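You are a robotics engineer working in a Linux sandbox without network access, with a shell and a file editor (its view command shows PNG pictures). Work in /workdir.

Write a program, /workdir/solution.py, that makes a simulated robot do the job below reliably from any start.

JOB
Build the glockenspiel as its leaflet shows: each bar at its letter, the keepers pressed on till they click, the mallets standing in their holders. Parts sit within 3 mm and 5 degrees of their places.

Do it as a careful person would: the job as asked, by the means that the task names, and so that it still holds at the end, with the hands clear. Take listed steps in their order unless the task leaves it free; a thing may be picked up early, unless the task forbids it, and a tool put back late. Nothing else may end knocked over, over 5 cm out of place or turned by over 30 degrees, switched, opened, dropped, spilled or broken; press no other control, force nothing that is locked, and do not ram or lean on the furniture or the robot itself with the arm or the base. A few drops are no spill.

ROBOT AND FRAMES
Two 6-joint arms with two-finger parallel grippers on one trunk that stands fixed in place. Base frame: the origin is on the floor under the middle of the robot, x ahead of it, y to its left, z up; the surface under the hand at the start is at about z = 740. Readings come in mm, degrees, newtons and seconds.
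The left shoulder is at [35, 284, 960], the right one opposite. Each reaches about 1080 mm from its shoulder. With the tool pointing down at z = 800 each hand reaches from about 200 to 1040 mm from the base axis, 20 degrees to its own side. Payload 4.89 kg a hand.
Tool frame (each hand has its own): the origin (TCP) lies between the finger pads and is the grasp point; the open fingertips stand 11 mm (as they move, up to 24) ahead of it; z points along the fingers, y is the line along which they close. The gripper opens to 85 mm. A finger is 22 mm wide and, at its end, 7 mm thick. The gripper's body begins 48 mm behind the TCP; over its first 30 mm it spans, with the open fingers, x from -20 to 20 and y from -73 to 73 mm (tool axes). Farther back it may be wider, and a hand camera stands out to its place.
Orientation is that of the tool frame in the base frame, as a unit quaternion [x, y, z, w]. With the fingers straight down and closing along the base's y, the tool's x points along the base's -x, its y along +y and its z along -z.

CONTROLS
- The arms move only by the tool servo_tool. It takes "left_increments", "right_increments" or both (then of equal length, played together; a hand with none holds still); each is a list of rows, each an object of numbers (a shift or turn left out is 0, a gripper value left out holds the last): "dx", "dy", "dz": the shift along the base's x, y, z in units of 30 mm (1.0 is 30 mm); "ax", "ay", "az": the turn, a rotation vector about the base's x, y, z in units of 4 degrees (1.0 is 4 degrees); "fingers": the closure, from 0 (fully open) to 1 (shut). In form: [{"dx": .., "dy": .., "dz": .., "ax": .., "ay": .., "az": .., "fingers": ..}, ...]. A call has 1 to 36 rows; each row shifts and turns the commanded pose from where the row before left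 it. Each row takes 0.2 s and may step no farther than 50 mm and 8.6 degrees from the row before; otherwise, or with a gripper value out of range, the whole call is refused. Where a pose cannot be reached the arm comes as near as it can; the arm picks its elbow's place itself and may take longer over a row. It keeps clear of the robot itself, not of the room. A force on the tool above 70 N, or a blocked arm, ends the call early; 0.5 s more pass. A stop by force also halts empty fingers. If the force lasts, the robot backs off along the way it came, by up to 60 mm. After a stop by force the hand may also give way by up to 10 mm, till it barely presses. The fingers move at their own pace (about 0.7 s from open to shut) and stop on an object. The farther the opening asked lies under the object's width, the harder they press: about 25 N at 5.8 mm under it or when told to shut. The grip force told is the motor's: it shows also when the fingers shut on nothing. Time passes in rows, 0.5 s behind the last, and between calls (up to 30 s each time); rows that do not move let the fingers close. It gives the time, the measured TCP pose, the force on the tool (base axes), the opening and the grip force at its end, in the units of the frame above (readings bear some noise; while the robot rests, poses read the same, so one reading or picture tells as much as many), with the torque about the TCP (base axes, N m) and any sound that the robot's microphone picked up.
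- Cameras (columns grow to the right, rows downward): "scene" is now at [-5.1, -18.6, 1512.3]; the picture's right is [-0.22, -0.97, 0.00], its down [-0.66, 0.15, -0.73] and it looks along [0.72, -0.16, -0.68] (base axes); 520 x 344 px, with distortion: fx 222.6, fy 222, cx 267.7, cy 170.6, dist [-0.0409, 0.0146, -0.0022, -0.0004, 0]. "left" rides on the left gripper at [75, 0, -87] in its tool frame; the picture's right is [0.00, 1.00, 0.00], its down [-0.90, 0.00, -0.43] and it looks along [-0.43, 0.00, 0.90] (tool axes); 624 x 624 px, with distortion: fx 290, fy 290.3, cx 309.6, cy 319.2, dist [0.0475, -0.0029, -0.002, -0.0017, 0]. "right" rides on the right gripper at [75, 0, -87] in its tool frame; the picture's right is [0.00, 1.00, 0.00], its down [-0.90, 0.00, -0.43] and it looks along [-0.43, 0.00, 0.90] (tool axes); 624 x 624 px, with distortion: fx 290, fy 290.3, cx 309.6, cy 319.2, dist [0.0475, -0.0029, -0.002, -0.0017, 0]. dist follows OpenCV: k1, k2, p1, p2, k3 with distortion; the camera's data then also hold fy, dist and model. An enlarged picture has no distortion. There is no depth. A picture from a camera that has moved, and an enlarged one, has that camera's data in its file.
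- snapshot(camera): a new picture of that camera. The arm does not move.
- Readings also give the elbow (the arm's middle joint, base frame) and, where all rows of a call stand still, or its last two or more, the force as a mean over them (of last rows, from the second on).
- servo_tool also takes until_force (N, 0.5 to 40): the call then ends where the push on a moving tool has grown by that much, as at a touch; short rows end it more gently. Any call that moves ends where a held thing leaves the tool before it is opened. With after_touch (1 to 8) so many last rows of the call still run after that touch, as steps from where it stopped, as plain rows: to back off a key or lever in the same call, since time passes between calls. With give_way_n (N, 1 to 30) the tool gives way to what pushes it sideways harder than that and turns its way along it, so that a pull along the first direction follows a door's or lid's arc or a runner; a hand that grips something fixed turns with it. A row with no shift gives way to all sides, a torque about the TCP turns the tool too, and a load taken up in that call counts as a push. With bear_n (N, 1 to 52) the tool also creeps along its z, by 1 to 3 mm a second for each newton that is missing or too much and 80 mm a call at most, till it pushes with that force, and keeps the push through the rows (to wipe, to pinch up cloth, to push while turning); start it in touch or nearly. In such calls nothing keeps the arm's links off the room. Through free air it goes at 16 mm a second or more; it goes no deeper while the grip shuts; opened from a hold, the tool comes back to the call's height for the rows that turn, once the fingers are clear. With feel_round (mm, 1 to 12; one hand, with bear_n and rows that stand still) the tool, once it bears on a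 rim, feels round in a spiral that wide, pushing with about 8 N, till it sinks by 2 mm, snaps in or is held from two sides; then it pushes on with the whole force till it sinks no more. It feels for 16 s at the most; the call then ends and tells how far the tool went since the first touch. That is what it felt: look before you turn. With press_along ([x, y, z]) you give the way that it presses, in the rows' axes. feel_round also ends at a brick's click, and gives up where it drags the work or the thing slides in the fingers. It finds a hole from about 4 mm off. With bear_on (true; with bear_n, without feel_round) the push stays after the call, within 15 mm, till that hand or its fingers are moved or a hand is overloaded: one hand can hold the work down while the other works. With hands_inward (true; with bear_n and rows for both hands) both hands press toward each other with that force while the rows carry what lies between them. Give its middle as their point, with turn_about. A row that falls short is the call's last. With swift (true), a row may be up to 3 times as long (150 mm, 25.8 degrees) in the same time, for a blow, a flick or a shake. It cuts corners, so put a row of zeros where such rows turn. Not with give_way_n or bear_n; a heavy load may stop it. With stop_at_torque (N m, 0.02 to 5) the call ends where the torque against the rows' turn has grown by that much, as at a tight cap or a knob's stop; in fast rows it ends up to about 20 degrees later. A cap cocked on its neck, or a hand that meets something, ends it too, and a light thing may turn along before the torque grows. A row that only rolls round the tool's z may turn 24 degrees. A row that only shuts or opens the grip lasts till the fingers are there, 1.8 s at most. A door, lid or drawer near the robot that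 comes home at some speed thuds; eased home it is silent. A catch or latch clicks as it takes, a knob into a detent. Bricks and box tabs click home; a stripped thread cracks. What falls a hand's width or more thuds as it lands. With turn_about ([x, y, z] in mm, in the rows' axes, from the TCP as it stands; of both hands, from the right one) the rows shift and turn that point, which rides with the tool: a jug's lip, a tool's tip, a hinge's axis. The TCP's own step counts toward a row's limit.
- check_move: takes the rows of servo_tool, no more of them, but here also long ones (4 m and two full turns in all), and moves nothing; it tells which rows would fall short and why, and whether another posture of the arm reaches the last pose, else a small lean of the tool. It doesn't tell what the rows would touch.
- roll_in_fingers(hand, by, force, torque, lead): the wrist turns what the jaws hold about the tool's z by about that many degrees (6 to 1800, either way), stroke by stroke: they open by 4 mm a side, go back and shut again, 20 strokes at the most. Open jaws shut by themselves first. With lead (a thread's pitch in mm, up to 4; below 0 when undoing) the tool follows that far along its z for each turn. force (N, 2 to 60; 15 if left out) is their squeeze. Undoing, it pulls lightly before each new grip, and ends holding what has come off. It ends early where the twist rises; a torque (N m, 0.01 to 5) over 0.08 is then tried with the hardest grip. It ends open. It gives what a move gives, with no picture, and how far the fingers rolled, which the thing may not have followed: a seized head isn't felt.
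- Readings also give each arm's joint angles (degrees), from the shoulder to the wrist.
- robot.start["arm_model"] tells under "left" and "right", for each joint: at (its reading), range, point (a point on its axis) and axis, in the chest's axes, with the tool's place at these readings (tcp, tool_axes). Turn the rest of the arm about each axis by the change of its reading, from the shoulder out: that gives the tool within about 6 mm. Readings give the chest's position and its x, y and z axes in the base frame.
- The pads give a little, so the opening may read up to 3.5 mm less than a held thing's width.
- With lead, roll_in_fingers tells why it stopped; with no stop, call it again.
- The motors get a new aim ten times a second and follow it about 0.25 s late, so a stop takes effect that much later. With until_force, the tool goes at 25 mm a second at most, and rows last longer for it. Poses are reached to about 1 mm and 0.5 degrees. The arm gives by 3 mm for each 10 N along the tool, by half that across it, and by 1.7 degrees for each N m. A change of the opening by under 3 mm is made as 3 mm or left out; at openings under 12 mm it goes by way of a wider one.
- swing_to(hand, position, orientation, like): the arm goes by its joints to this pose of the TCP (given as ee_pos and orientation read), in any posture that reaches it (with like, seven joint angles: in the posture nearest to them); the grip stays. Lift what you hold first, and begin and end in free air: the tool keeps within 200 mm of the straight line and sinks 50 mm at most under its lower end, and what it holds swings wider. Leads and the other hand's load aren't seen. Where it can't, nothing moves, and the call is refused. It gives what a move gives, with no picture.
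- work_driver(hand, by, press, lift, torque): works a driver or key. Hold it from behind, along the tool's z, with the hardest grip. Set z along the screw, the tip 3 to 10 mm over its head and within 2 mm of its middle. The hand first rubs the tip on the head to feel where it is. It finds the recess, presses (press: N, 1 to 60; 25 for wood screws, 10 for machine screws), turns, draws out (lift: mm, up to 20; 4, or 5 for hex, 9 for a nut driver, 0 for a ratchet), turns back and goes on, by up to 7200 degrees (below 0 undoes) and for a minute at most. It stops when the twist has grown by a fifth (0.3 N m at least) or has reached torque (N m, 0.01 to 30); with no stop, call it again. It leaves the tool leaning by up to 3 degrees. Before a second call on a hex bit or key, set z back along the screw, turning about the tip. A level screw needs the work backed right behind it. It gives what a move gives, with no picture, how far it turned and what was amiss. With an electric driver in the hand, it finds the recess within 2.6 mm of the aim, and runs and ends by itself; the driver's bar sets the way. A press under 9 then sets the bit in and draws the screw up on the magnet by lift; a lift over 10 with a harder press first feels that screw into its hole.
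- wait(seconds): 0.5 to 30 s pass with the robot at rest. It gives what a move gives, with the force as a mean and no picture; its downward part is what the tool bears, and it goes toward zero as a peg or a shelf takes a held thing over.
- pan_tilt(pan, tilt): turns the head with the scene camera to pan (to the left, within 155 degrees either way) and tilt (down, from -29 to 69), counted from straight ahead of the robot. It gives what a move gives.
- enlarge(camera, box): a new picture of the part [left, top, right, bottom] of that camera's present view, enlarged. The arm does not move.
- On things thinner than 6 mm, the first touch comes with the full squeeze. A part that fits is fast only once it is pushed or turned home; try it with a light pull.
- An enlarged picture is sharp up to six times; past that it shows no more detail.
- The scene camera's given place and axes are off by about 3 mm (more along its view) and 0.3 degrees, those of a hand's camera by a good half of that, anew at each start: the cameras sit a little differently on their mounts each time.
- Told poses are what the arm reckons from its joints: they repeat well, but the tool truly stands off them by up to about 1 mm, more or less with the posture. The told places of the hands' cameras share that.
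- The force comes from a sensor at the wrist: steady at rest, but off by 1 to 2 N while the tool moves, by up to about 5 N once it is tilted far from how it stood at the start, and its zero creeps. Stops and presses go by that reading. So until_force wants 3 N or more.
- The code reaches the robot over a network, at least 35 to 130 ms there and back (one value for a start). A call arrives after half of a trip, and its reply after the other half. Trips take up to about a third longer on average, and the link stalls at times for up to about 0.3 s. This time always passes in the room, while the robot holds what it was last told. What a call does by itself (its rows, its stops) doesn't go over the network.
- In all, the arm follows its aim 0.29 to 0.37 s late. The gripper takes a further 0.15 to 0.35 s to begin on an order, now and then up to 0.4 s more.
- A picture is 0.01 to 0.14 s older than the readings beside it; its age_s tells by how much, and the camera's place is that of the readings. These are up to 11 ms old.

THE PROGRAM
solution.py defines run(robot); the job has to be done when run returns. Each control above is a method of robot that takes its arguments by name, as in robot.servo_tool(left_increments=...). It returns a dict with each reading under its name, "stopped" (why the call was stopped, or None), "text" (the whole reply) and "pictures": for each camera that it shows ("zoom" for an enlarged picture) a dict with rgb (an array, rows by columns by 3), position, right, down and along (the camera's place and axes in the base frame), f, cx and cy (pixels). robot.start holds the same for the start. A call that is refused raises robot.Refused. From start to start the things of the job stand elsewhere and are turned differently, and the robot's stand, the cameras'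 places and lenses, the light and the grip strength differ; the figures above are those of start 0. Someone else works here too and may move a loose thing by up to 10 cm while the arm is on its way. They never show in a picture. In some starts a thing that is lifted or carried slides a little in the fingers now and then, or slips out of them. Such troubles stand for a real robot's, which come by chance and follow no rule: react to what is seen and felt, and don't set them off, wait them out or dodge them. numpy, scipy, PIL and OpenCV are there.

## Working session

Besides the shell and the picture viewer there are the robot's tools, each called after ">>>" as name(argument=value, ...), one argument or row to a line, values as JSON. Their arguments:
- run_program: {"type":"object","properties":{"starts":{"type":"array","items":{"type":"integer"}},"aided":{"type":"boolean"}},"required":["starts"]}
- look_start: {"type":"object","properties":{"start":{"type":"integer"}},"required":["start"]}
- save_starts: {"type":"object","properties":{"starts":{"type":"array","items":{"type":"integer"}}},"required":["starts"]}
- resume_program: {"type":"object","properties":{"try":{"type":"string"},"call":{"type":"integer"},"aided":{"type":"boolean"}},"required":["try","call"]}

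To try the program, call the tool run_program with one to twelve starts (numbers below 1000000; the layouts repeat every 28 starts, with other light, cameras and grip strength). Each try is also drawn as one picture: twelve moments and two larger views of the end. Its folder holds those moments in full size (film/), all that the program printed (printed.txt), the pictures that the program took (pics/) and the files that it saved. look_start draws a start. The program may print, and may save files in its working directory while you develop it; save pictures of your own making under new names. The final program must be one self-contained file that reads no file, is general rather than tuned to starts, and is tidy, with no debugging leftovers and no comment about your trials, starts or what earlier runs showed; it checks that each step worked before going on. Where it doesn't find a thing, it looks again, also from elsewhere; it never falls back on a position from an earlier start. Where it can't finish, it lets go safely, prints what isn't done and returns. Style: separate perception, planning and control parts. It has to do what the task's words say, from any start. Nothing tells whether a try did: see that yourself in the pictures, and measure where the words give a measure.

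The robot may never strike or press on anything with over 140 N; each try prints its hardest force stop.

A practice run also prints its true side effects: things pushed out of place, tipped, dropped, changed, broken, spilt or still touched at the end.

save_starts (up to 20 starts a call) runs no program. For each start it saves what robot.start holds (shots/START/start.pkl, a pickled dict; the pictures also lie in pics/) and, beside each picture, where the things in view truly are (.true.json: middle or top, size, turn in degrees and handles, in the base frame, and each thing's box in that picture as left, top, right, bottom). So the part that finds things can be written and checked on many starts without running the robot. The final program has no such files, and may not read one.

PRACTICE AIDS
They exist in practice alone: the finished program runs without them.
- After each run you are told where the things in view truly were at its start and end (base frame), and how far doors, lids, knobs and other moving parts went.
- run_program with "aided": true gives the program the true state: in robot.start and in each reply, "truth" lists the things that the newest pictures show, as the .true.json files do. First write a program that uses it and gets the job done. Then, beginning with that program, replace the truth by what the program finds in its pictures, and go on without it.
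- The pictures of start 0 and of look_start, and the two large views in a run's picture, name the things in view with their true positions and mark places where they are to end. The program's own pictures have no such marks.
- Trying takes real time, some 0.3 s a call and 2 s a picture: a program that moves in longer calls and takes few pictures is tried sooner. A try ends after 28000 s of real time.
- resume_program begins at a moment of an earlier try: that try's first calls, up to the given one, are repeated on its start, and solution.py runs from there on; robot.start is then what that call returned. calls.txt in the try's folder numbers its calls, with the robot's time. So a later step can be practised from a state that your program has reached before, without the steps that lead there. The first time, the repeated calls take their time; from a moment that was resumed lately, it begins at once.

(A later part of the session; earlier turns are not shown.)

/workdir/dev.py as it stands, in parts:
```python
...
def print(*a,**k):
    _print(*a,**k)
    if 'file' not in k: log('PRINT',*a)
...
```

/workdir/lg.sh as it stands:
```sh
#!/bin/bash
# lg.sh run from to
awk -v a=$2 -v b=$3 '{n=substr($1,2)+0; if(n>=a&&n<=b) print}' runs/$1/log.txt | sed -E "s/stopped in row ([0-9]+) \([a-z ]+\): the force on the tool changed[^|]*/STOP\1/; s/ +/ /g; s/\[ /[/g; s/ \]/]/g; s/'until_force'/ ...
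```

>>> run_program(
  starts=[8,11,12,18,2,5],
  aided=true,
)

```text
start 8: the program ran to its end; ended at 1287 s after 843 calls; force stops 0; side effects: none; picture: runs/023_start8/film.png
truly, at the start (base frame, mm): felt strip middle [813.0, -64.0, 753.0], turned -90.0 degrees; mallet middle [702.0, -43.0, 761.0], turned 0.0 degrees; felt strip middle [776.0, -64.0, 753.0], turned -90.0 degrees; mallet middle [737.0, -75.0, 761.0], turned 180.0 degrees; low c note bar middle [879.0, 223.0, 758.0], turned 0.0 degrees; d note bar middle [936.0, -351.0, 758.0], turned 0.0 degrees; e note bar middle [993.0, 223.0, 758.0], turned 0.0 degrees; f note bar middle [822.0, -351.0, 758.0], turned 0.0 degrees; g note bar middle [822.0, 223.0, 758.0], turned 0.0 degrees; a note bar middle [993.0, -351.0, 758.0], turned 0.0 degrees; b note bar middle [936.0, 223.0, 758.0], turned 0.0 degrees; high c note bar middle [879.0, -351.0, 758.0], turned 0.0 degrees; rubber keeper middle [745.0, 85.0, 755.0], turned -8.0 degrees; rubber keeper middle [780.0, -268.0, 755.0], turned 104.0 degrees; rubber keeper middle [718.0, 194.0, 755.0], turned -90.0 degrees; rubber keeper middle [764.0, 262.0, 755.0], turned -72.0 degrees
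truly, at the end (base frame, mm): felt strip middle [990.0, -45.0, 785.0], turned -93.0 degrees; mallet middle [959.0, -227.0, 869.0], turned 14.0 degrees; felt strip middle [892.0, -45.0, 785.0], turned -87.0 degrees; mallet middle [909.0, -225.0, 869.0], turned 165.0 degrees; low c note bar middle [940.0, 89.0, 792.0], turned -90.0 degrees; d note bar middle [941.0, 50.0, 792.0], turned -90.0 degrees; e note bar middle [940.0, 13.0, 792.0], turned 90.0 degrees; f note bar middle [940.0, -25.0, 792.0], turned -90.0 degrees; g note bar middle [940.0, -64.0, 792.0], turned 90.0 degrees; a note bar middle [940.0, -101.0, 792.0], turned 90.0 degrees; b note bar middle [941.0, -139.0, 792.0], turned -90.0 degrees; high c note bar middle [940.0, -178.0, 792.0], turned -90.0 degrees; rubber keeper middle [982.0, 50.0, 802.0], turned -26.0 degrees; rubber keeper middle [980.0, 12.0, 802.0], turned -112.0 degrees; rubber keeper middle [985.0, 88.0, 802.0], turned -84.0 degrees; rubber keeper middle [972.0, -178.0, 802.0], turned -42.0 degrees
far felt strip: a move was stopped: stopped in row 5 (right hand): the held thing left the tool; the commanded pose is now the measured one
D bar: the D bar slipped out of the fingers
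B bar: the B bar slipped out of the fingers
keeper of E: the fingers missed the keeper
keeper of B: it is out of reach
keeper of B: it is out of reach
keeper of high C: it is out of reach
The glockenspiel is built.

start 11: the program ran to its end; ended at 962 s after 566 calls; force stops 0; side effects: none; picture: runs/023_start11/film.png
truly, at the start (base frame, mm): felt strip middle [813.0, -214.0, 753.0], turned -90.0 degrees; mallet middle [702.0, -193.0, 761.0], turned 0.0 degrees; felt strip middle [776.0, -214.0, 753.0], turned -90.0 degrees; mallet middle [737.0, -225.0, 761.0], turned -180.0 degrees; low c note bar middle [879.0, 73.0, 758.0], turned 0.0 degrees; d note bar middle [936.0, -501.0, 758.0], turned 0.0 degrees; e note bar middle [993.0, 73.0, 758.0], turned 0.0 degrees; f note bar middle [822.0, -501.0, 758.0], turned 0.0 degrees; g note bar middle [822.0, 73.0, 758.0], turned 0.0 degrees; a note bar middle [993.0, -501.0, 758.0], turned 0.0 degrees; b note bar middle [936.0, 73.0, 758.0], turned 0.0 degrees; high c note bar middle [879.0, -501.0, 758.0], turned 0.0 degrees; rubber keeper middle [737.0, -1.0, 755.0], turned 32.0 degrees; rubber keeper middle [718.0, 44.0, 755.0], turned -90.0 degrees; rubber keeper middle [718.0, -472.0, 755.0], turned -90.0 degrees; rubber keeper middle [758.0, 87.0, 755.0], turned -90.0 degrees
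truly, at the end (base frame, mm): felt strip middle [886.0, -189.0, 785.0], turned -89.0 degrees; mallet middle [946.0, -374.0, 869.0], turned 13.0 degrees; felt strip middle [984.0, -194.0, 785.0], turned -95.0 degrees; mallet middle [893.0, -371.0, 869.0], turned 178.0 degrees; low c note bar middle [940.0, -59.0, 792.0], turned -93.0 degrees; d note bar middle [938.0, -96.0, 792.0], turned 88.0 degrees; e note bar middle [936.0, -134.0, 792.0], turned -92.0 degrees; f note bar middle [935.0, -172.0, 792.0], turned 88.0 degrees; g note bar middle [934.0, -210.0, 792.0], turned -92.0 degrees; a note bar middle [932.0, -249.0, 792.0], turned 88.0 degrees; b note bar middle [930.0, -286.0, 792.0], turned -92.0 degrees; high c note bar middle [928.0, -325.0, 792.0], turned 87.0 degrees; rubber keeper middle [970.0, -212.0, 802.0], turned 20.0 degrees; rubber keeper middle [980.0, -99.0, 802.0], turned -93.0 degrees; rubber keeper middle [985.0, -61.0, 802.0], turned -94.0 degrees; rubber keeper middle [976.0, -136.0, 802.0], turned -153.0 degrees
keeper of F: the fingers missed the keeper
keeper of A: it is out of reach
The glockenspiel is built.

start 12: the program ran to its end; ended at 1194 s after 702 calls; force stops 0; side effects: none; picture: runs/023_start12/film.png
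truly, at the start (base frame, mm): felt strip middle [813.0, -264.0, 753.0], turned -90.0 degrees; mallet middle [702.0, -243.0, 761.0], turned 0.0 degrees; felt strip middle [776.0, -264.0, 753.0], turned -90.0 degrees; mallet middle [737.0, -275.0, 761.0], turned 180.0 degrees; low c note bar middle [879.0, 23.0, 758.0], turned 0.0 degrees; d note bar middle [936.0, -551.0, 758.0], turned 0.0 degrees; e note bar middle [993.0, 23.0, 758.0], turned 0.0 degrees; f note bar middle [822.0, -551.0, 758.0], turned 0.0 degrees; g note bar middle [822.0, 23.0, 758.0], turned 0.0 degrees; a note bar middle [993.0, -551.0, 758.0], turned 0.0 degrees; b note bar middle [936.0, 23.0, 758.0], turned 0.0 degrees; high c note bar middle [879.0, -551.0, 758.0], turned 0.0 degrees; rubber keeper middle [771.0, -34.0, 755.0], turned 52.0 degrees; rubber keeper middle [776.0, -435.0, 755.0], turned -156.0 degrees; rubber keeper middle [712.0, 26.0, 755.0], turned 80.0 degrees; rubber keeper middle [734.0, -506.0, 755.0], turned 175.0 degrees
truly, at the end (base frame, mm): felt strip middle [891.0, -245.0, 785.0], turned -88.0 degrees; mallet middle [704.0, -254.0, 761.0], turned 0.0 degrees; felt strip middle [990.0, -245.0, 785.0], turned -93.0 degrees; mallet middle [737.0, -275.0, 761.0], turned 180.0 degrees; low c note bar middle [941.0, -111.0, 792.0], turned -90.0 degrees; d note bar middle [940.0, -149.0, 792.0], turned 90.0 degrees; e note bar middle [941.0, -187.0, 792.0], turned -90.0 degrees; f note bar middle [940.0, -225.0, 792.0], turned 90.0 degrees; g note bar middle [939.0, -263.0, 792.0], turned 90.0 degrees; a note bar middle [939.0, -301.0, 792.0], turned 90.0 degrees; b note bar middle [939.0, -338.0, 792.0], turned -90.0 degrees; high c note bar middle [938.0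, -377.0, 792.0], turned 90.0 degrees; rubber keeper middle [970.0, -377.0, 802.0], turned 54.0 degrees; rubber keeper middle [978.0, -226.0, 802.0], turned -156.0 degrees; rubber keeper middle [982.0, -150.0, 802.0], turned 93.0 degrees; rubber keeper middle [976.0, -264.0, 802.0], turned 173.0 degrees
keeper of high C: it is out of reach
far mallet: the frame's letters do not show
far mallet: the frame's letters do not show
far mallet: the frame's letters do not show
far mallet: the frame's letters do not show
far mallet: the frame's letters do not show
far mallet: the frame's letters do not show
far mallet: the frame's letters do not show
Stopped: the far mallet could not be put in
Not done: far mallet, near mallet

start 18: the program ran to its end; ended at 887 s after 551 calls; force stops 0; side effects: none; picture: runs/023_start18/film.png
truly, at the start (base frame, mm): felt strip middle [810.0, -237.0, 753.0], turned 92.0 degrees; mallet middle [702.0, -193.0, 761.0], turned 0.0 degrees; felt strip middle [776.0, -214.0, 753.0], turned -90.0 degrees; mallet middle [737.0, -225.0, 761.0], turned 180.0 degrees; low c note bar middle [879.0, 73.0, 758.0], turned 0.0 degrees; d note bar middle [936.0, -501.0, 758.0], turned 0.0 degrees; e note bar middle [993.0, 73.0, 758.0], turned 0.0 degrees; f note bar middle [822.0, -501.0, 758.0], turned 0.0 degrees; g note bar middle [822.0, 73.0, 758.0], turned 0.0 degrees; a note bar middle [993.0, -501.0, 758.0], turned 0.0 degrees; b note bar middle [936.0, 73.0, 758.0], turned 0.0 degrees; high c note bar middle [879.0, -501.0, 758.0], turned 0.0 degrees; rubber keeper middle [758.0, 1.0, 755.0], turned -90.0 degrees; rubber keeper middle [769.0, -456.0, 755.0], turned -78.0 degrees; rubber keeper middle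 [709.0, 70.0, 755.0], turned 122.0 degrees; rubber keeper middle [718.0, -472.0, 755.0], turned -90.0 degrees
truly, at the end (base frame, mm): felt strip middle [884.0, -189.0, 785.0], turned 90.0 degrees; mallet middle [942.0, -375.0, 869.0], turned 12.0 degrees; felt strip middle [983.0, -194.0, 785.0], turned -96.0 degrees; mallet middle [898.0, -369.0, 869.0], turned 176.0 degrees; low c note bar middle [941.0, -58.0, 792.0], turned -93.0 degrees; d note bar middle [938.0, -96.0, 792.0], turned 87.0 degrees; e note bar middle [936.0, -133.0, 792.0], turned -93.0 degrees; f note bar middle [934.0, -171.0, 792.0], turned 87.0 degrees; g note bar middle [932.0, -209.0, 792.0], turned -93.0 degrees; a note bar middle [930.0, -248.0, 792.0], turned 87.0 degrees; b note bar middle [928.0, -285.0, 792.0], turned -93.0 degrees; high c note bar middle [926.0, -324.0, 792.0], turned -93.0 degrees; rubber keeper middle [980.0, -98.0, 802.0], turned -92.0 degrees; rubber keeper middle [958.0, -325.0, 802.0], turned 109.0 degrees; rubber keeper middle [984.0, -60.0, 802.0], turned -78.0 degrees; rubber keeper middle [975.0, -136.0, 802.0], turned -77.0 degrees
keeper of E: the keeper is no longer where it was
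keeper of high C: it is out of reach
The glockenspiel is built.

start 2: the program ran to its end; ended at 950 s after 509 calls; force stops 0; side effects: none; picture: runs/023_start2/film.png
truly, at the start (base frame, mm): felt strip middle [763.0, -114.0, 753.0], turned -90.0 degrees; mallet middle [652.0, -93.0, 761.0], turned 0.0 degrees; felt strip middle [726.0, -114.0, 753.0], turned -90.0 degrees; mallet middle [687.0, -125.0, 761.0], turned 180.0 degrees; low c note bar middle [829.0, 173.0, 758.0], turned 0.0 degrees; d note bar middle [886.0, -401.0, 758.0], turned 0.0 degrees; e note bar middle [943.0, 173.0, 758.0], turned 0.0 degrees; f note bar middle [772.0, -401.0, 758.0], turned 0.0 degrees; g note bar middle [772.0, 173.0, 758.0], turned 0.0 degrees; a note bar middle [943.0, -401.0, 758.0], turned 0.0 degrees; b note bar middle [886.0, 173.0, 758.0], turned 0.0 degrees; high c note bar middle [829.0, -401.0, 758.0], turned 0.0 degrees; rubber keeper middle [691.0, 24.0, 755.0], turned -157.0 degrees; rubber keeper middle [708.0, -329.0, 755.0], turned -90.0 degrees; rubber keeper middle [668.0, 144.0, 755.0], turned -90.0 degrees; rubber keeper middle [668.0, -372.0, 755.0], turned -90.0 degrees
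truly, at the end (base frame, mm): felt strip middle [839.0, -92.0, 785.0], turned -88.0 degrees; mallet middle [906.0, -274.0, 869.0], turned 16.0 degrees; felt strip middle [937.0, -95.0, 785.0], turned -94.0 degrees; mallet middle [851.0, -273.0, 869.0], turned 177.0 degrees; low c note bar middle [891.0, 41.0, 792.0], turned 89.0 degrees; d note bar middle [890.0, 2.0, 792.0], turned -91.0 degrees; e note bar middle [889.0, -35.0, 792.0], turned 89.0 degrees; f note bar middle [888.0, -73.0, 792.0], turned -91.0 degrees; g note bar middle [887.0, -111.0, 792.0], turned -91.0 degrees; a note bar middle [886.0, -150.0, 792.0], turned -91.0 degrees; b note bar middle [885.0, -187.0, 792.0], turned 89.0 degrees; high c note bar middle [885.0, -226.0, 792.0], turned -91.0 degrees; rubber keeper middle [928.0, -36.0, 802.0], turned -159.0 degrees; rubber keeper middle [932.0, 1.0, 802.0], turned -91.0 degrees; rubber keeper middle [935.0, 39.0, 802.0], turned -91.0 degrees; rubber keeper middle [926.0, -74.0, 802.0], turned -120.0 degrees
D bar: the D bar slipped out of the fingers
B bar: the B bar slipped out of the fingers
The glockenspiel is built.

start 5: the program ran to its end; ended at 1564 s after 1185 calls; force stops 0; side effects: none; picture: runs/023_start5/film.png
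truly, at the start (base frame, mm): felt strip middle [813.0, -164.0, 753.0], turned -90.0 degrees; mallet middle [702.0, -143.0, 761.0], turned 0.0 degrees; felt strip middle [776.0, -164.0, 753.0], turned -90.0 degrees; mallet middle [737.0, -175.0, 761.0], turned 180.0 degrees; low c note bar middle [879.0, 123.0, 758.0], turned 0.0 degrees; d note bar middle [936.0, -451.0, 758.0], turned 0.0 degrees; e note bar middle [993.0, 123.0, 758.0], turned 0.0 degrees; f note bar middle [822.0, -451.0, 758.0], turned 0.0 degrees; g note bar middle [822.0, 123.0, 758.0], turned 0.0 degrees; a note bar middle [993.0, -451.0, 758.0], turned 0.0 degrees; b note bar middle [936.0, 123.0, 758.0], turned 0.0 degrees; high c note bar middle [879.0, -451.0, 758.0], turned 0.0 degrees; rubber keeper middle [752.0, 72.0, 755.0], turned 129.0 degrees; rubber keeper middle [769.0, -404.0, 755.0], turned 175.0 degrees; rubber keeper middle [709.0, 120.0, 755.0], turned -98.0 degrees; rubber keeper middle [718.0, -422.0, 755.0], turned -90.0 degrees
truly, at the end (base frame, mm): felt strip middle [892.0, -145.0, 785.0], turned -87.0 degrees; mallet middle [702.0, -143.0, 761.0], turned 0.0 degrees; felt strip middle [991.0, -146.0, 785.0], turned -93.0 degrees; mallet middle [737.0, -175.0, 761.0], turned 180.0 degrees; low c note bar middle [941.0, -12.0, 792.0], turned 90.0 degrees; d note bar middle [940.0, -50.0, 792.0], turned -90.0 degrees; e note bar middle [941.0, -88.0, 792.0], turned -90.0 degrees; f note bar middle [941.0, -127.0, 792.0], turned -90.0 degrees; g note bar middle [941.0, -164.0, 792.0], turned -90.0 degrees; a note bar middle [940.0, -202.0, 792.0], turned 90.0 degrees; b note bar middle [940.0, -240.0, 792.0], turned -90.0 degrees; high c note bar middle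 [941.0, -279.0, 792.0], turned -90.0 degrees; rubber keeper middle [983.0, -50.0, 802.0], turned 143.0 degrees; rubber keeper middle [979.0, -126.0, 802.0], turned -176.0 degrees; rubber keeper middle [980.0, -88.0, 802.0], turned -87.0 degrees; rubber keeper middle [977.0, -164.0, 802.0], turned -90.0 degrees
keeper of high C: the fingers missed the keeper
keeper of high C: no keeper is to be seen
keeper of high C: the fingers missed the keeper
keeper of high C: no keeper is to be seen
keeper of high C: no keeper is to be seen
keeper of high C: no keeper is to be seen
keeper of high C: something is in the way of the fingers at the keeper
Stopped: the keeper of high C could not be put in
Not done: keeper of high C, far mallet, near mallet
```

```bash
cd /workdir; for r in 023_start11 023_start18 023_start2; do echo == $r; grep -E "SEAT|track|PRINT" runs/$r/log.txt | sed -E "s/ +/ /g; s/\[ /[/g; s/ \]/]/g; s/\.([0-9])[0-9]/.\1/g" | python3 -c "
import sys,re
last=None
for l in sys.stdin:
    if 'track' in l:
        v=[float(x) for x in re.findall(r'-?\d+\.?\d*',l.split('track')[1])]
        if last is None or max(abs(a-b)*w for a,b,w in zip(v,last,(1,1,1,3)))>1.5 or 'False' in l: print(seat,l.strip())
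        last=v
    elif 'SEAT' in l: seat=l.strip()
    else: print(l.strip())
"; done
```

```text
== 023_start11
[26] SEAT far felt strip t 65.5 [38] track False [939.8 -196.1 760.3 0.0]
[26] SEAT far felt strip t 65.5 [40] track False [939.8 -196.1 760.3 0.0]
[244] SEAT B bar t 429.3 [262] track True [933. -193.0 760.3 -2.4]
[351] PRINT keeper of F: the fingers missed the keeper
[412] PRINT keeper of A: it is out of reach
[566] PRINT The glockenspiel is built.
== 023_start18
[26] SEAT far felt strip t 62.9 [39] track True [941.6 -194.4 760.7 0.1]
[228] SEAT B bar t 400.1 [246] track False [941.7 -194.3 760.8 -0.0]
[228] SEAT B bar t 400.1 [249] track True [933.8 -189.8 760.9 -2.9]
[308] PRINT keeper of E: the keeper is no longer where it was
[443] PRINT keeper of high C: it is out of reach
[551] PRINT The glockenspiel is built.
== 023_start2
[26] SEAT far felt strip t 60.0 [39] track False [889.4 -95.3 761.0 -0.1]
[70] SEAT low C bar t 127.6 [83] track True [890.4 -97.0 760.4 0.0]
[113] PRINT D bar: the D bar slipped out of the fingers
[91] SEAT D bar t 169.2 [117] track True [889.4 -95.3 760.9 -0.0]
[228] PRINT B bar: the B bar slipped out of the fingers
[216] SEAT B bar t 403.7 [246] track True [890.0 -97.1 760.4 0.0]
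[216] SEAT B bar t 403.7 [256] track True [885.8 -92.5 760.8 -1.3]
[276] SEAT keeper of low C t 527.8 [293] track True [886.8 -94.2 760.5 -1.3]
[299] SEAT keeper of D t 567.5 [312] track True [885.7 -92.6 760.7 -1.4]
[509] PRINT The glockenspiel is built.
```

```bash
cd /workdir && ./lg.sh 023_start11 222 268 210; ./lg.sh 023_start2 228 258 210
```

```text
[226] fit grounded A bar s0.8 [52.2 -305.4 -2.6 90.0 0. -0.] d [-0.0 -0.0 -0.1 -0. 0. 0.0] off 0.1
[226] examine A bar [51.8 -305.5 -1.7] s0.7 -> [52.2 -305.4 -2.6 90.0 0. -0.]
[226] take right cost 14 [52.2 -305.4 -6.6 -89.9 -0. 5.] -> [0. -57. 27.5 0. 0. 5.]
[228] fit take A bar s0.8 [52.8 -305.9 -2.9 -89.9 0.1 0.] d [0.4 0.5 -0.3 0. 0.1 0.0] off 0.7
[230] r 15 {uf: 5} [52.5 -305.4 -6.6 -90.0 0.1 5.1] F [-0.7 0.8 0.2] T [-1. -0.9 0.] gap 32.0 0.1 
[231] r 1 {} [52.4 -305.5 -7.4 -90.0 0.1 5.1] F [-1.1 0.8 -0.1] T [-1. -1.6 -0.2] gap 25.2 35.7 
[232] r 4 {uf: 12} [52.5 -305.7 8.6 -90.0 0.1 5.1] F [-0.8 0.9 -0.8] T [-1.3 -1.1 -0.2] gap 25.2 35.9 
[234] track True [939.8 -195.8 760.3 0.0]
[235] fit fit_held A bar s0.7 [-38.7 -58.6 65.3 -0.4 0.2 -0.0] d [-1.6 -1.1 0.6 -0.0 0.2 -0.1] off 1.9
[239] r 20 {uf: 7} [1.5 -55.9 26.2 -0.0 -0.3 5.1] F [-0.7 0.2 5.2] T [-0.2 1. 0.1] gap 25.2 35.8 
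[240] r 1 {} [1.3 -55.9 25.8 -0.0 -0.3 5.1] F [-0.5 0. 1.2] T [-0.2 -0.3 0.3] gap 31.6 0.0 
[243] track True [939.6 -196.1 760.5 0.0]
[244] fit sits A bar s0.8 [-0.0 -57.0 31.1 -0.1 0.2 -0.1] d [-0.0 -0.0 -0.3 -0.1 0.2 -0.1] off 0.4
[244] SEAT B bar t 429.3
[246] fit grounded B bar s0.7 [-4.2 268.1 -2.5 90. 0. -0.] d [-0.0 -0.0 -0.0 -0. 0. 0.1] off 0.2
[246] examine B bar [-4.8 267.7 -1.7] s0.7 -> [-4.2 268.1 -2.5 90. 0. -0.]
[246] take right cost 40 [-4.2 268.1 -3. 90. -25. -13.] -> [-0. -95. 31.0 -0. -25. -13.]
[248] fit take B bar s0.7 [-4.3 269. -2.7 89.9 0.0 0.0] d [0.8 0.1 -0.2 0.0 0.0 -0.1] off 0.7
[250] r 15 {uf: 5} [-4.6 268.3 -3.9 90.1 -24.8 -12.7] F [-1.5 -0.9 0.5] T [1.1 -1.7 -0.4] gap 31.6 0.0 
[252] r 1 {} [-4.3 269.4 -2.7 90.6 -24.8 -12.8] F [-1. -1.2 1.5] T [0.8 -1.9 -0.5] gap 25.5 35.7 
[253] r 4 {uf: 12} [-4.4 269.2 13.1 90.6 -24.8 -12.7] F [-1.4 -0.9 0.3] T [0.7 -1.4 -0.4] gap 25.5 35.7 
[255] track True [940.2 -195.8 760.5 -0.0]
[256] fit fit_held B bar s0.5 [0.1 -96.1 64.7 -0.1 -0.0 0.1] d [0.3 -0.3 0.3 0.3 0.1 -0.0] off 0.7
[258] r 20 {uf: 7} [0.1 -94.6 31.4 0.7 -24.9 -12.9] F [-0.7 0.4 -0.2] T [-0.6 -2.2 0.1] gap 25.5 36.1 STOP19
[259] r 1 {} [0.1 -97.0 31.7 0.5 -25.0 -13.1] F [-0.5 -3.5 -0.6] T [-1.9 -1.8 -0.3] gap 31.6 0.1 
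[262] track True [933. -193.0 760.3 -2.4]
[263] fit sits B bar s0.8 [-0.3 -95.1 31.3 0.2 0.2 0.1] d [-0.3 -0.1 -0.1 0.1 0.2 0.2] off 0.5
[263] SEAT high C bar t 463.9
[265] fit grounded high C bar s0.7 [-41.9 -311.0 -2.5 92.4 0. -0.] d [-0.0 0.0 -0.0 -0. 0. 0.0] off 0.1
[265] examine high C bar [-42.3 -311.0 -1.7] s0.7 -> [-41.9 -311.0 -2.5 92.4 0. -0.]
[265] take right cost 4 [-41.9 -311.0 -6.5 -87.5 -0. 0.] -> [-0. -133. 27.5 0. -0. 0.]
[267] fit take high C bar s0.7 [-41.6 -311.2 -2.7 -87.5 0.1 -0.0] d [0.2 0.3 -0.2 -0.0 0.1 -0.0] off 0.4
[228] r 4 {uf: 12} [-4.6 268.9 13.4 89.7 -25.1 -13.] F [0.1 -0.1 0.] T [1. 0. 0.] gap 0.0 31.7 stopped in row 4 (right hand): the held thing left the tool; the commanded pose is now the measured one
[228] PRINT B bar: the B bar slipped out of the fingers
[229] r 1 {} [-4.6 268.9 13.4 89.7 -25.1 -13.] F [0.5 -0.2 0.5] T [0.8 0.6 0.3] gap 32.0 0.0 
[232] track True [889.3 -95.2 761.1 -0.0]
[237] fit grounded B bar s0.6 [-1.8 264.7 -2.9 91.6 -0. 0.] d [-0.0 -0.0 -0.4 0. -0. -0.0] off 0.1
[237] examine B bar [-1.7 264.6 -3.2] s0.8 -> [-1.8 264.7 -2.9 91.6 -0. 0.]
[237] take left cost 44 [-2.1 276.7 -3. -88.3 -25. -13.] -> [-12. -95. 31.4 -0. -25. -13.]
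[239] fit take B bar s0.8 [-1.9 263.8 -3.2 -88.4 0.0 0.0] d [0.9 -0.1 -0.3 0.0 0.0 -0.0] off 0.5
[241] l 15 {uf: 5} [-2.4 276.7 -3.9 -88.4 -24.8 -13.1] F [0.4 0.3 1.] T [0.1 0.4 -0.2] gap 32.0 0.0 
[243] l 1 {} [-2.0 275.7 -2.9 -88.4 -24.8 -13.1] F [0. 0.2 0.8] T [-0.1 0. -0.1] gap 25.6 39.8 
[244] l 4 {uf: 12} [-2.3 276.0 12.6 -88.4 -24.8 -13.1] F [0.3 0.1 -0.4] T [-0.4 0.4 -0.2] gap 25.6 39.9 
[246] track True [890.0 -97.1 760.4 0.0]
[247] fit fit_held B bar s0.6 [-3.1 -94.8 65.1 0.2 0.4 0.0] d [-1.5 -1.5 -0.0 0.0 0.1 0.2] off 2.3
[251] l 20 {uf: 7} [-10.2 -93.4 31.2 -0.0 -25.1 -13.1] F [0.1 0.7 4.5] T [-0.6 1.6 0.] gap 25.6 40.3 
[252] l 1 {} [-10.5 -95.8 31.3 -0.6 -25.2 -13.2] F [2.5 -4.6 4.3] T [-0.9 2. -0.2] gap 31.3 0.0 
[256] track True [885.8 -92.5 760.8 -1.3]
[257] fit sits B bar s0.9 [-0.6 -95.1 31.8 -0.2 0.2 -0.1] d [-0.6 -0.1 0.3 -0.1 0.2 -0.2] off 0.8
[257] SEAT high C bar t 495.6
```

```bash
cd /workdir && for r in 023_start5 023_start8 023_start11 023_start12 023_start18; do echo == $r; awk '/SEAT keeper of low C/{f=1} /SEAT far mallet/{f=0} f' runs/$r/log.txt | grep -E "SEAT|PRINT|examine|  take" | sed -E "s/ +/ /g; s/\[ /[/g; s/ \]/]/g; s/(-?[0-9]+)\.[0-9]*([] ])/\1\2/g; s/keeper //" | python3 -c "
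import sys
L=[l.strip() for l in sys.stdin]
blocks=[];
for l in L:
    if 'SEAT' in l: blocks.append([])
    blocks[-1].append(l)
for b in blocks:
    if any('PRINT' in l or 'None' in l for l in b): print('\n'.join(b[:38]))
"; done
```

```text
== 023_start5
[341] SEAT of F t 631.2
[353] examine [-6 -38 -17] s0 -> None
[355] examine [82 -39 -20] s0 -> None
[374] examine [-170 -258 -5] s0 -> [-170 -259 -5 0 0 0]
[374] take right cost 8 [-167 -259 -7 0 -15 0] -> [40 19 39 15 -15 0]
[440] SEAT of high C t 790.2
[462] examine [78 -38 -17] s0 -> None
[511] examine [-27 74 -3] s0 -> None
[534] examine [-226 355 -11] s0 -> [-227 355 -6 89 90 -0]
[534] take left cost 112 [-227 353 -5 89 35 -0] -> [-131 59 -5 30 -35 0]
[540] PRINT of high C: the fingers missed the keeper
[569] examine [-6 -38 -17] s0 -> None
[571] examine [81 -38 -19] s0 -> None
[609] examine [-26 112 -5] s0 -> None
[645] PRINT of high C: no keeper is to be seen
[666] examine [80 -38 -19] s0 -> None
[668] examine [-30 3 6] s0 -> None
[748] examine [-224 354 -11] s0 -> [-226 355 5 0 88 -0]
[748] take left cost 28 [-228 355 6 0 35 -0] -> [-131 -20 -5 0 -35 0]
[756] PRINT of high C: the fingers missed the keeper
[774] examine [-28 79 -16] s0 -> None
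[787] examine [80 -38 -19] s0 -> None
[825] examine [-28 112 -1] s0 -> None
[832] examine [-36 110 4] s0 -> None
[863] PRINT of high C: no keeper is to be seen
[884] examine [-7 -38 -15] s0 -> None
[886] examine [81 -38 -19] s0 -> None
[945] examine [-22 118 -13] s0 -> None
[968] examine [-225 355 -11] s0 -> None
[968] PRINT of high C: no keeper is to be seen
[997] examine [81 -38 -19] s0 -> None
[1020] examine [-225 355 -8] s0 -> None
[1032] examine [-27 112 -3] s0 -> None
[1035] examine [-27 69 0] s0 -> None
[1075] PRINT of high C: no keeper is to be seen
[1096] examine [-7 -38 -15] s0 -> None
[1155] examine [-25 74 -3] s0 -> None
[1178] examine [-226 355 -6] s0 -> [-224 355 -14 -90 90 -0]
[1178] take right cost 61 [-224 357 -13 -90 35 -0] -> [-131 -99 -5 -29 -35 0]
[1182] PRINT of high C: something is in the way of the fingers at the keeper
[1184] PRINT Stopped: the of high C could not be put in
[1185] PRINT Not done: of high C, far mallet, near mallet
== 023_start8
[416] SEAT of E t 731.4
[428] examine [-221 238 -4] s0 -> [-221 238 -5 0 0 0]
[428] take left cost 12 [-216 238 -4 0 -30 0] -> [44 57 42 -0 -30 0]
[434] PRINT of E: the fingers missed the keeper
[445] examine [-146 282 -6] s0 -> [-147 282 -5 0 0 0]
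[445] take left cost 12 [-142 282 -4 0 -30 0] -> [44 57 42 -0 -30 0]
[534] SEAT of B t 894.6
[556] examine [-42 -37 -8] s0 -> [-42 -36 -6 90 90 0]
[556] PRINT of B: it is out of reach
[565] examine [-40 -37 -15] s0 -> [-42 -36 -6 90 90 0]
[565] PRINT of B: it is out of reach
[626] examine [-222 -278 -5] s0 -> [-222 -278 -5 0 0 0]
[626] take right cost 6 [-219 -278 -7 0 -15 0] -> [34 -95 39 -0 -15 0]
[642] SEAT of high C t 1004.8
[664] examine [-41 -37 -10] s0 -> [-45 -36 3 91 90 0]
[664] PRINT of high C: it is out of reach
[673] examine [-21 -37 -17] s0 -> None
[719] examine [-27 81 -13] s0 -> None
[769] examine [-224 338 -4] s0 -> [-224 337 -5 -0 0 -0]
[769] take right cost 20 [-224 341 -5 89 -25 0] -> [33 -129 41 60 -25 0]
== 023_start11
[339] SEAT of F t 588.5
[346] examine [-206 185 -11] s0 -> [-205 182 -5 2 0 -0]
[346] take right cost 6 [-203 182 -7 2 -15 -0] -> [40 19 39 -0 -15 0]
[351] PRINT of F: the fingers missed the keeper
[357] examine [-145 -206 -7] s0 -> [-145 -204 -5 2 0 -0]
[357] take right cost 6 [-143 -204 -7 2 -15 -0] -> [40 19 39 -0 -15 0]
[400] SEAT of A t 676.9
[412] examine [-23 -82 -5] s0 -> [-3 -96 -21 -89 90 -0]
[412] PRINT of A: it is out of reach
[431] examine [-163 -330 -5] s0 -> [-162 -330 -5 2 0 -0]
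[431] take right cost 4 [-160 -330 -8 2 -10 -0] -> [35 -57 38 -0 -10 0]
== 023_start12
[343] SEAT of F t 562.7
[355] examine [-31 -39 0] s0 -> None
[372] examine [-163 -191 -5] s0 -> [-162 -191 -5 0 0 -0]
[372] take right cost 4 [-161 -191 -8 0 -10 -0] -> [39 19 38 -0 -10 0]
[444] SEAT of high C t 703.8
[466] examine [-25 -123 1] s0 -> None
[468] examine [-26 -82 -5] s0 -> [-1 -97 -21 -90 87 0]
[468] PRINT of high C: it is out of reach
[477] examine [-26 -124 -1] s0 -> None
[524] examine [-169 209 -5] s0 -> [-170 208 -5 0 0 0]
[524] take right cost 4 [-168 208 -8 0 -10 0] -> [32 -133 38 -0 -10 0]
== 023_start18
[304] SEAT of E t 520.8
[306] examine [-236 249 -4] s0 -> [-236 248 -5 2 0 0]
[306] take right cost 6 [-234 249 -7 2 -15 0] -> [41 57 39 15 -15 0]
[308] PRINT of E: the keeper is no longer where it was
[312] examine [-231 309 -5] s0 -> [-231 309 -5 2 0 0]
[312] take right cost 6 [-228 309 -7 2 -15 0] -> [41 57 39 15 -15 0]
[421] SEAT of high C t 694.8
[443] examine [-26 -79 5] s0 -> [-9 -73 -6 90 90 -0]
[443] PRINT of high C: it is out of reach
[452] examine [-26 -80 4] s0 -> None
[479] examine [-193 220 -5] s0 -> [-193 220 -5 2 0 0]
[479] take right cost 4 [-193 220 -10 2 0 0] -> [31 -133 36 0 -0 0]
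```

```bash
cd /workdir && ./lg.sh 023_start8 428 436 200; ./lg.sh 023_start11 346 353 200; ./lg.sh 023_start5 532 541 200;  ./lg.sh 023_start5 746 757 200; cat mo.py; ls runs/023_start5/o05[2-4]* runs/023_start5/o07[45]*
```

```text
[428] fit grounded keeper s0.9 [-221.5 238.4 -5.9 0.1 0. 0.] d [-0.0 -0. 0.0 0. 0. 0.0] off 0.0
[428] examine keeper [-221.6 238.7 -4.8] s0.9 -> [-221.5 238.4 -5.9 0.1 0. 0.]
[428] take left cost 12 [-216.7 238.4 -4.9 0.1 -30. 0.] -> [44.1 57. 42.2 -0. -30. 0.]
[430] fit take keeper s0.9 [-217.3 241.0 -5.5 0.1 0. -0.0] d [4.1 2.6 0.4 -0.0 0. 0.0] off 3.8
[432] l 16 {uf: 5} [-213.4 241.9 -3.6 0. -30.0 -0.1] F [3.3 -1.2 -0.1] T [1.6 4.4 0.6] gap 20.0 0.1 
[434] l 1 {} [-212.1 240.6 -4.4 0. -30.0 -0.1] F [3.4 -1.2 -0.3] T [1.6 4.5 0.5] gap 0.0 19.8 
[434] PRINT keeper of E: the fingers missed the keeper
[435] l 1 {} [-212.1 240.6 -4.4 0. -30.0 -0.1] F [3.2 -1.1 0.] T [1.6 4.4 0.5] gap 20.0 0.1 
[346] fit grounded keeper s0.9 [-205.4 182.0 -5.9 2.3 0. -0.] d [-0.0 -0. 0.0 -0. 0. -0.1] off 0.0
[346] examine keeper [-206.2 185.7 -11.7] s0.8 -> [-205.4 182.0 -5.9 2.3 0. -0.]
[346] take right cost 6 [-203. 182.1 -7.6 2.3 -15. -0.] -> [40.6 19. 39.5 -0. -15. 0.]
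[348] fit take keeper s0.9 [-205.3 182.1 -5.8 2.3 0. -0.] d [0.0 0.0 0.1 -0. 0. 0.0] off 0.1
[350] r 15 {uf: 5} [-203.0 182.3 -7.7 2.4 -15.0 0.1] F [-0.2 0.5 -0.6] T [-0.4 -0.5 0.] gap 19.7 0.1 
[351] r 1 {} [-203.0 182.2 -6.4 2.4 -15.0 0.1] F [-0.6 0.4 -0.2] T [-0.2 -1.1 -0.1] gap 0.0 29.2 
[351] PRINT keeper of F: the fingers missed the keeper
[352] r 1 {} [-203.0 182.2 -6.4 2.4 -15.0 0.1] F [-0.5 0.6 -0.4] T [-0.4 -1. -0.2] gap 20.1 0.1 
[534] fit grounded keeper s0.6 [-227.2 355.9 -6.5 89.9 90. -0.] d [0.0 -0.1 0.0 -0.0 0. -0.] off 0.1
[534] examine keeper [-226.5 355.3 -11.8] s0.6 -> [-227.2 355.9 -6.5 89.9 90. -0.]
[534] take left cost 112 [-227.2 353.9 -5.5 89.9 35. -0.] -> [-131.4 59.1 -5.7 30.2 -35. 0.]
[536] fit take keeper s0.4 [-226.7 357.8 -6.5 89.8 90. -0.] d [0.0 -0.4 1.9 0.0 0. 0.] off 2.0
[538] l 15 {uf: 5} [-226.3 356.9 -4.9 89.9 34.9 -0.2] F [1.3 -1.2 0.6] T [2.4 1.7 -1.5] gap 19.9 0.0 
[540] l 1 {} [-226.2 356.8 -5.0 89.9 34.9 -0.2] F [1.2 2.1 2.4] T [1.7 2.2 -1.7] gap 0.0 18.3 
[540] PRINT keeper of high C: the fingers missed the keeper
[541] l 1 {} [-226.2 355.7 -5.8 89.9 34.9 -0.2] F [1.1 -0.4 0.] T [1. 1.7 -1.3] gap 19.9 0.1 
[748] examine keeper [-224.8 354.9 -11.9] s0.7 -> [-226.3 355.1 5.3 0.2 88.6 -0.]
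[748] take left cost 28 [-228.3 355.1 6.3 0.2 35. -0.] -> [-131.5 -20.0 -5.8 0.2 -35. 0.]
[750] fit take keeper s0.5 [-224.9 355.6 5.3 0.1 88.6 0.] d [0.0 0.4 1.3 0.0 0. 0.] off 1.4
[753] l 16 {uf: 5} [-226.7 355.2 7.2 0.2 35.0 -0.1] F [0.3 -0.3 0.6] T [0.8 0.7 0.] gap 19.9 0.0 
[756] l 1 {} [-226.7 355.0 6.7 0.2 35.0 -0.1] F [0.4 -0.4 0.8] T [1. 0.6 0.] gap 0.0 22.9 
[756] PRINT keeper of high C: the fingers missed the keeper
[757] l 1 {} [-226.7 355.0 6.7 0.2 35.0 -0.1] F [0.4 -0.5 0.7] T [1.1 0.7 -0.1] gap 19.9 0.0 
from tools import *
import sys
ims=[]
for a in sys.argv[1:]:
    if '_start' in a: run=a; continue
    if a.startswith('p'): f=f'runs/{run}/p{int(a[1:]):04d}.jpg'
    elif a.startswith('f'): f=sorted(glob.glob(f'runs/{run}/film/*'))[int(a[1:])]
    else: f=sorted(glob.glob(f'runs/{run}/o{int(a):04d}_*.jpg'))[0]
    im=np.array(Image.open(f))[:,:,:3]
    ims.append(cv2.resize(im,(624,int(624*im.shape[0]/im.shape[1]))))
montage(ims,3 if len(ims) in (3,5,6) else min(4,len(ims)),'v/a.png',0.7 if len(ims) in (4,7,8) else 0.9)
runs/023_start5/o0534_grounded.jpg
runs/023_start5/o0536_take.jpg
runs/023_start5/o0750_take.jpg
```

```bash
cd /workdir && python3 mo.py 023_start5 534 536 p748 p968 023_start8 428 430 023_start11 346 348
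```

```text
(no output)
```

View /workdir/v/a.png

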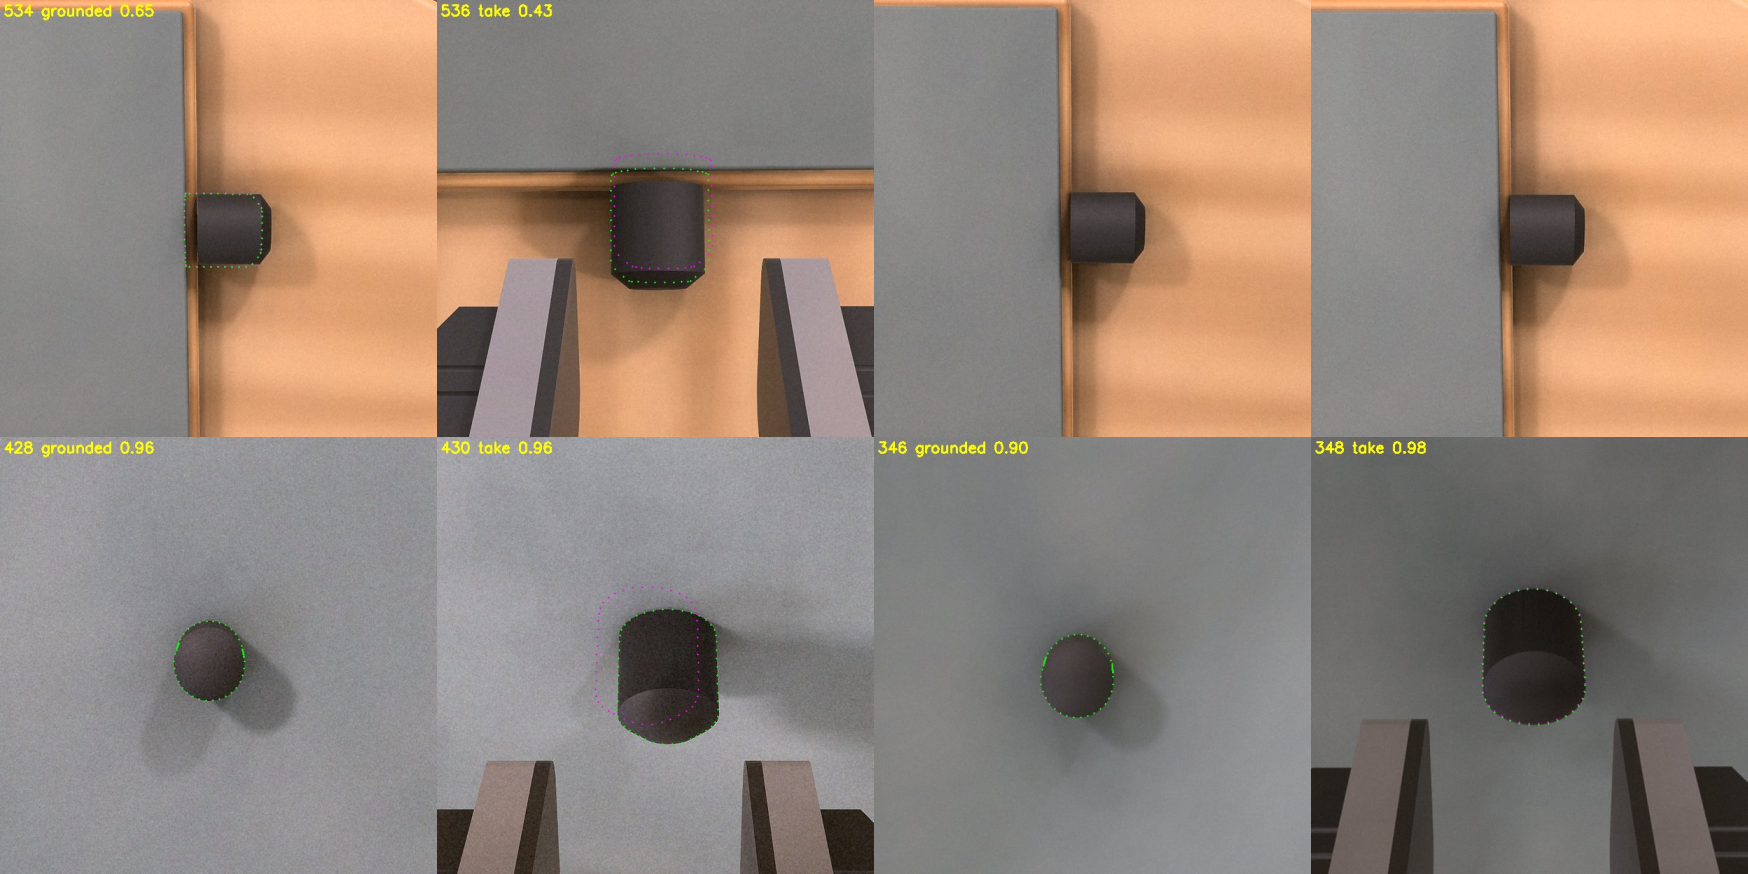

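```bash
cd /workdir && cat t9.py | head -30; cat tools.py | head -30; for r in 023_start5 023_start8 023_start11 023_start12 023_start18 023_start2 020_start26; do echo -n "$r: "; grep "examine keeper" runs/$r/log.txt | wc -l; done; grep -h "examine keeper" runs/020_start26/log.txt runs/023_start2/log.txt | cut -c1-130
```

```text
from tools import *
import main as m, sys
def P(run,call):
    told,cam,focal,mid,gains,frame,hand=pickle.load(open(f'runs/{run}/p{call:04d}.pkl','rb'))
    en=[int(l.split()[0]) for l in open(f'runs/{run}/calls.txt') if 'enlarge' in l]
    fs=sorted(glob.glob(f'runs/{run}/pics/*zoom.png'),key=lambda f:int(os.path.basename(f).split('_')[0]))
    i=len(fs)-len(en)+en.index(call) if call in en else -1
    p=m.Picture.__new__(m.Picture); p.told,p.camera,p.focal,p.middle,p.distortion=told,cam,focal,mid,np.zeros(5)
    p.rgb=np.array(Image.open(f'runs/{run}/p{call:04d}.jpg')).astype(np.float32)/1.2
    if i>=0:
        d=loadpic('runs/'+run,os.path.basename(fs[i])[:-4])
        if np.allclose(d['position'],told[:3,3],atol=0.01) and abs(d['f']-focal[0])<0.01: p.rgb=(d['rgb']*gains).astype(np.float32)
    p.frame,p.hand=frame,hand
    return p
def calls(run): return sorted(int(f[-8:-4]) for f in glob.glob(f'runs/{run}/p[0-9]*.pkl'))
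def crop(p,X,r=40,size=240,tag=''):
    u=p.pixels(X); s=p.focal[0]/m.length(X-p.eye)*r
    M=np.array([[size/2/s,0,size/2-u[0]*size/2/s],[0,size/2/s,size/2-u[1]*size/2/s]])
    im=cv2.warpAffine(np.clip(p.rgb*1.3,0,255).astype(np.uint8),M,(size,size),flags=cv2.INTER_CUBIC)
    cv2.putText(im,tag,(3,14),0,0.45,(255,255,0),1); return im
if __name__=='__main__':
    run=sys.argv[1]; L=np.array(sys.argv[2:5],float); ims=[]
    for c in calls(run):
        if not int(sys.argv[5])<=c<=int(sys.argv[6]): continue
        p=P(run,c); X=m.place(p.frame,L)
        if p.shows(X):
            area=m.box(60,60,0)+X
            ps=m.find_parts(p,p.frame,area,['keeper'])
            print(c,round(p.focal[0]/m.length(X-p.eye),1),[(m.place(m.inverse(p.frame),q.middle).round(),round(q.support,2)) for q in ps])
            ims.append(crop(p,X,tag=str(c)))
import pickle, json, numpy as np, cv2, glob, os
from PIL import Image
def montage(imgs, cols, path, scale=1.0):
    imgs=[cv2.resize(np.ascontiguousarray(i),None,fx=scale,fy=scale,interpolation=cv2.INTER_AREA if scale<1 else cv2.INTER_CUBIC) for i in imgs]
    h=max(i.shape[0] for i in imgs); w=max(i.shape[1] for i in imgs)
    rows=(len(imgs)+cols-1)//cols
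    M=np.zeros((rows*h,cols*w,3),np.uint8)
    for k,i in enumerate(imgs):
        if i.ndim==2: i=np.dstack([i]*3)
        M[k//cols*h:k//cols*h+i.shape[0],k%cols*w:k%cols*w+i.shape[1]]=i
    Image.fromarray(M).save(path)
def start(s): return pickle.load(open(f'shots/{s}/start.pkl','rb'))
def truth(s):
    out={}
    for c in ('scene','left','right'):
        for t in json.load(open(f'shots/{s}/pics/000_{c}.true.json'))['things']:
            out[(t['name'],tuple(t['centre']))]=t
    return list(out.values())
def loadpic(run,n):
    f=glob.glob(f'{run}/pics/{n:03d}_*.png')[0] if isinstance(n,int) else f'{run}/pics/{n}.png'
    d=json.load(open(f[:-4]+'.json')); d['rgb']=np.array(Image.open(f))[:,:,:3]
    return d
def proj(p,X):
    X=np.asarray(X,float); d=X-np.array(p['position'])
    z=d@np.array(p['along']); x=d@np.array(p['right'])/z; y=d@np.array(p['down'])/z
    if 'dist' in p:
        k1,k2,p1,p2,k3=p['dist']; r2=x*x+y*y; g=1+k1*r2+k2*r2*r2+k3*r2**3
        x,y=x*g+2*p1*x*y+p2*(r2+2*x*x), y*g+p1*(r2+2*y*y)+2*p2*x*y
    return np.stack([p['f']*x+p['cx'],p.get('fy',p['f'])*y+p['cy']],-1)-0.5
def ortho(p,x0,x1,y0,y1,z,s=4):
023_start5: 33
023_start8: 14
023_start11: 11
023_start12: 12
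023_start18: 11
023_start2: 9
020_start26: 19
[282]   examine keeper [-202.94  289.77   -5.34] s0.90 -> [-202.87  289.61   -5.99    0.24    0.     -0.  ]
[303]   examine keeper [-204.07  138.85  -11.79] s0.92 -> [-204.14  135.4    -5.98   -0.41    0.      0.  ]
[321]   examine keeper [-220.49  239.54   -5.27] s0.96 -> [-222.38  239.15   -5.99   -0.33    0.      0.  ]
[340]   examine keeper [-183.54 -233.27   -7.23] s0.89 -> [-183.56 -233.9    -5.99    0.21    0.      0.  ]
[360]   examine keeper [-237.1  -296.48   -6.48] s0.96 -> [-236.92 -296.43   -5.99   -0.61    0.      0.  ]
[378]   examine keeper [-208.79 -364.53   -5.45] s0.96 -> [-208.73 -364.64   -5.99   -0.35    0.      0.  ]
[401]   examine keeper [-20.9  215.84  -2.84] s0.67 -> None
[403]   examine keeper [-95.4  239.61  -5.75] s0.65 -> None
[405]   examine keeper [-96.57 318.88  -1.34] s0.67 -> None
[416]   examine keeper [ -9.68 -38.25  -8.33] s0.71 -> None
[418]   examine keeper [ 75.65 -38.34  -8.91] s0.72 -> None
[422]   examine keeper [-221.95  325.48   -5.64] s0.91 -> [-221.66  324.98   -5.99    0.1     0.     -0.  ]
[453]   examine keeper [ 74.94 -37.6   -7.66] s0.72 -> None
[455]   examine keeper [ -9.78 -37.66   2.17] s0.66 -> None
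[473]   examine keeper [ 74.14 -57.4   -7.78] s0.68 -> None
[503]   examine keeper [ 79.07 -37.79  -3.17] s0.73 -> None
[505]   examine keeper [ -8.82 -37.88  -8.17] s0.67 -> None
[513]   examine keeper [-234.65 -396.44   -5.58] s0.66 -> [-235.47 -399.92  -14.49  -92.21   90.      0.  ]
[528]   examine keeper [-130.  -100.    -4.2] s1.00 -> [-133.38  -99.52   -5.99   -0.4     0.      0.  ]
[283]   examine keeper [-185.62  275.31   -5.  ] s0.94 -> [-185.56  275.52   -5.99    0.69    0.      0.  ]
[301]   examine keeper [-225.41  233.41   -5.31] s0.97 -> [-224.61  231.51   -5.99    1.22    0.     -0.  ]
[320]   examine keeper [-199.19  112.19   -4.6 ] s0.98 -> [-199.06  111.63   -5.98    1.      0.     -0.  ]
[335]   examine keeper [-236.45  361.76  -17.89] s0.94 -> [-236.62  359.84  -14.51   90.71   90.     -0.  ]
[354]   examine keeper [-130.  -100.    -4.2] s1.00 -> [-132.96  -99.5    -5.99    0.95    0.     -0.  ]
[387]   examine keeper [-173.79 -240.87   -4.27] s0.94 -> [-173.7  -240.69   -5.98    0.88    0.      0.  ]
[406]   examine keeper [-212.79 -284.66   -5.28] s0.98 -> [-212.72 -284.67   -5.98    0.71    0.      0.  ]
[423]   examine keeper [-151.2  -350.96   -5.61] s0.98 -> [-151.29 -350.95   -5.98    1.33    0.      0.  ]
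[441]   examine keeper [-210.81 -370.66   -5.97] s0.99 -> [-210.72 -370.55   -5.99    1.46    0.      0.  ]
```

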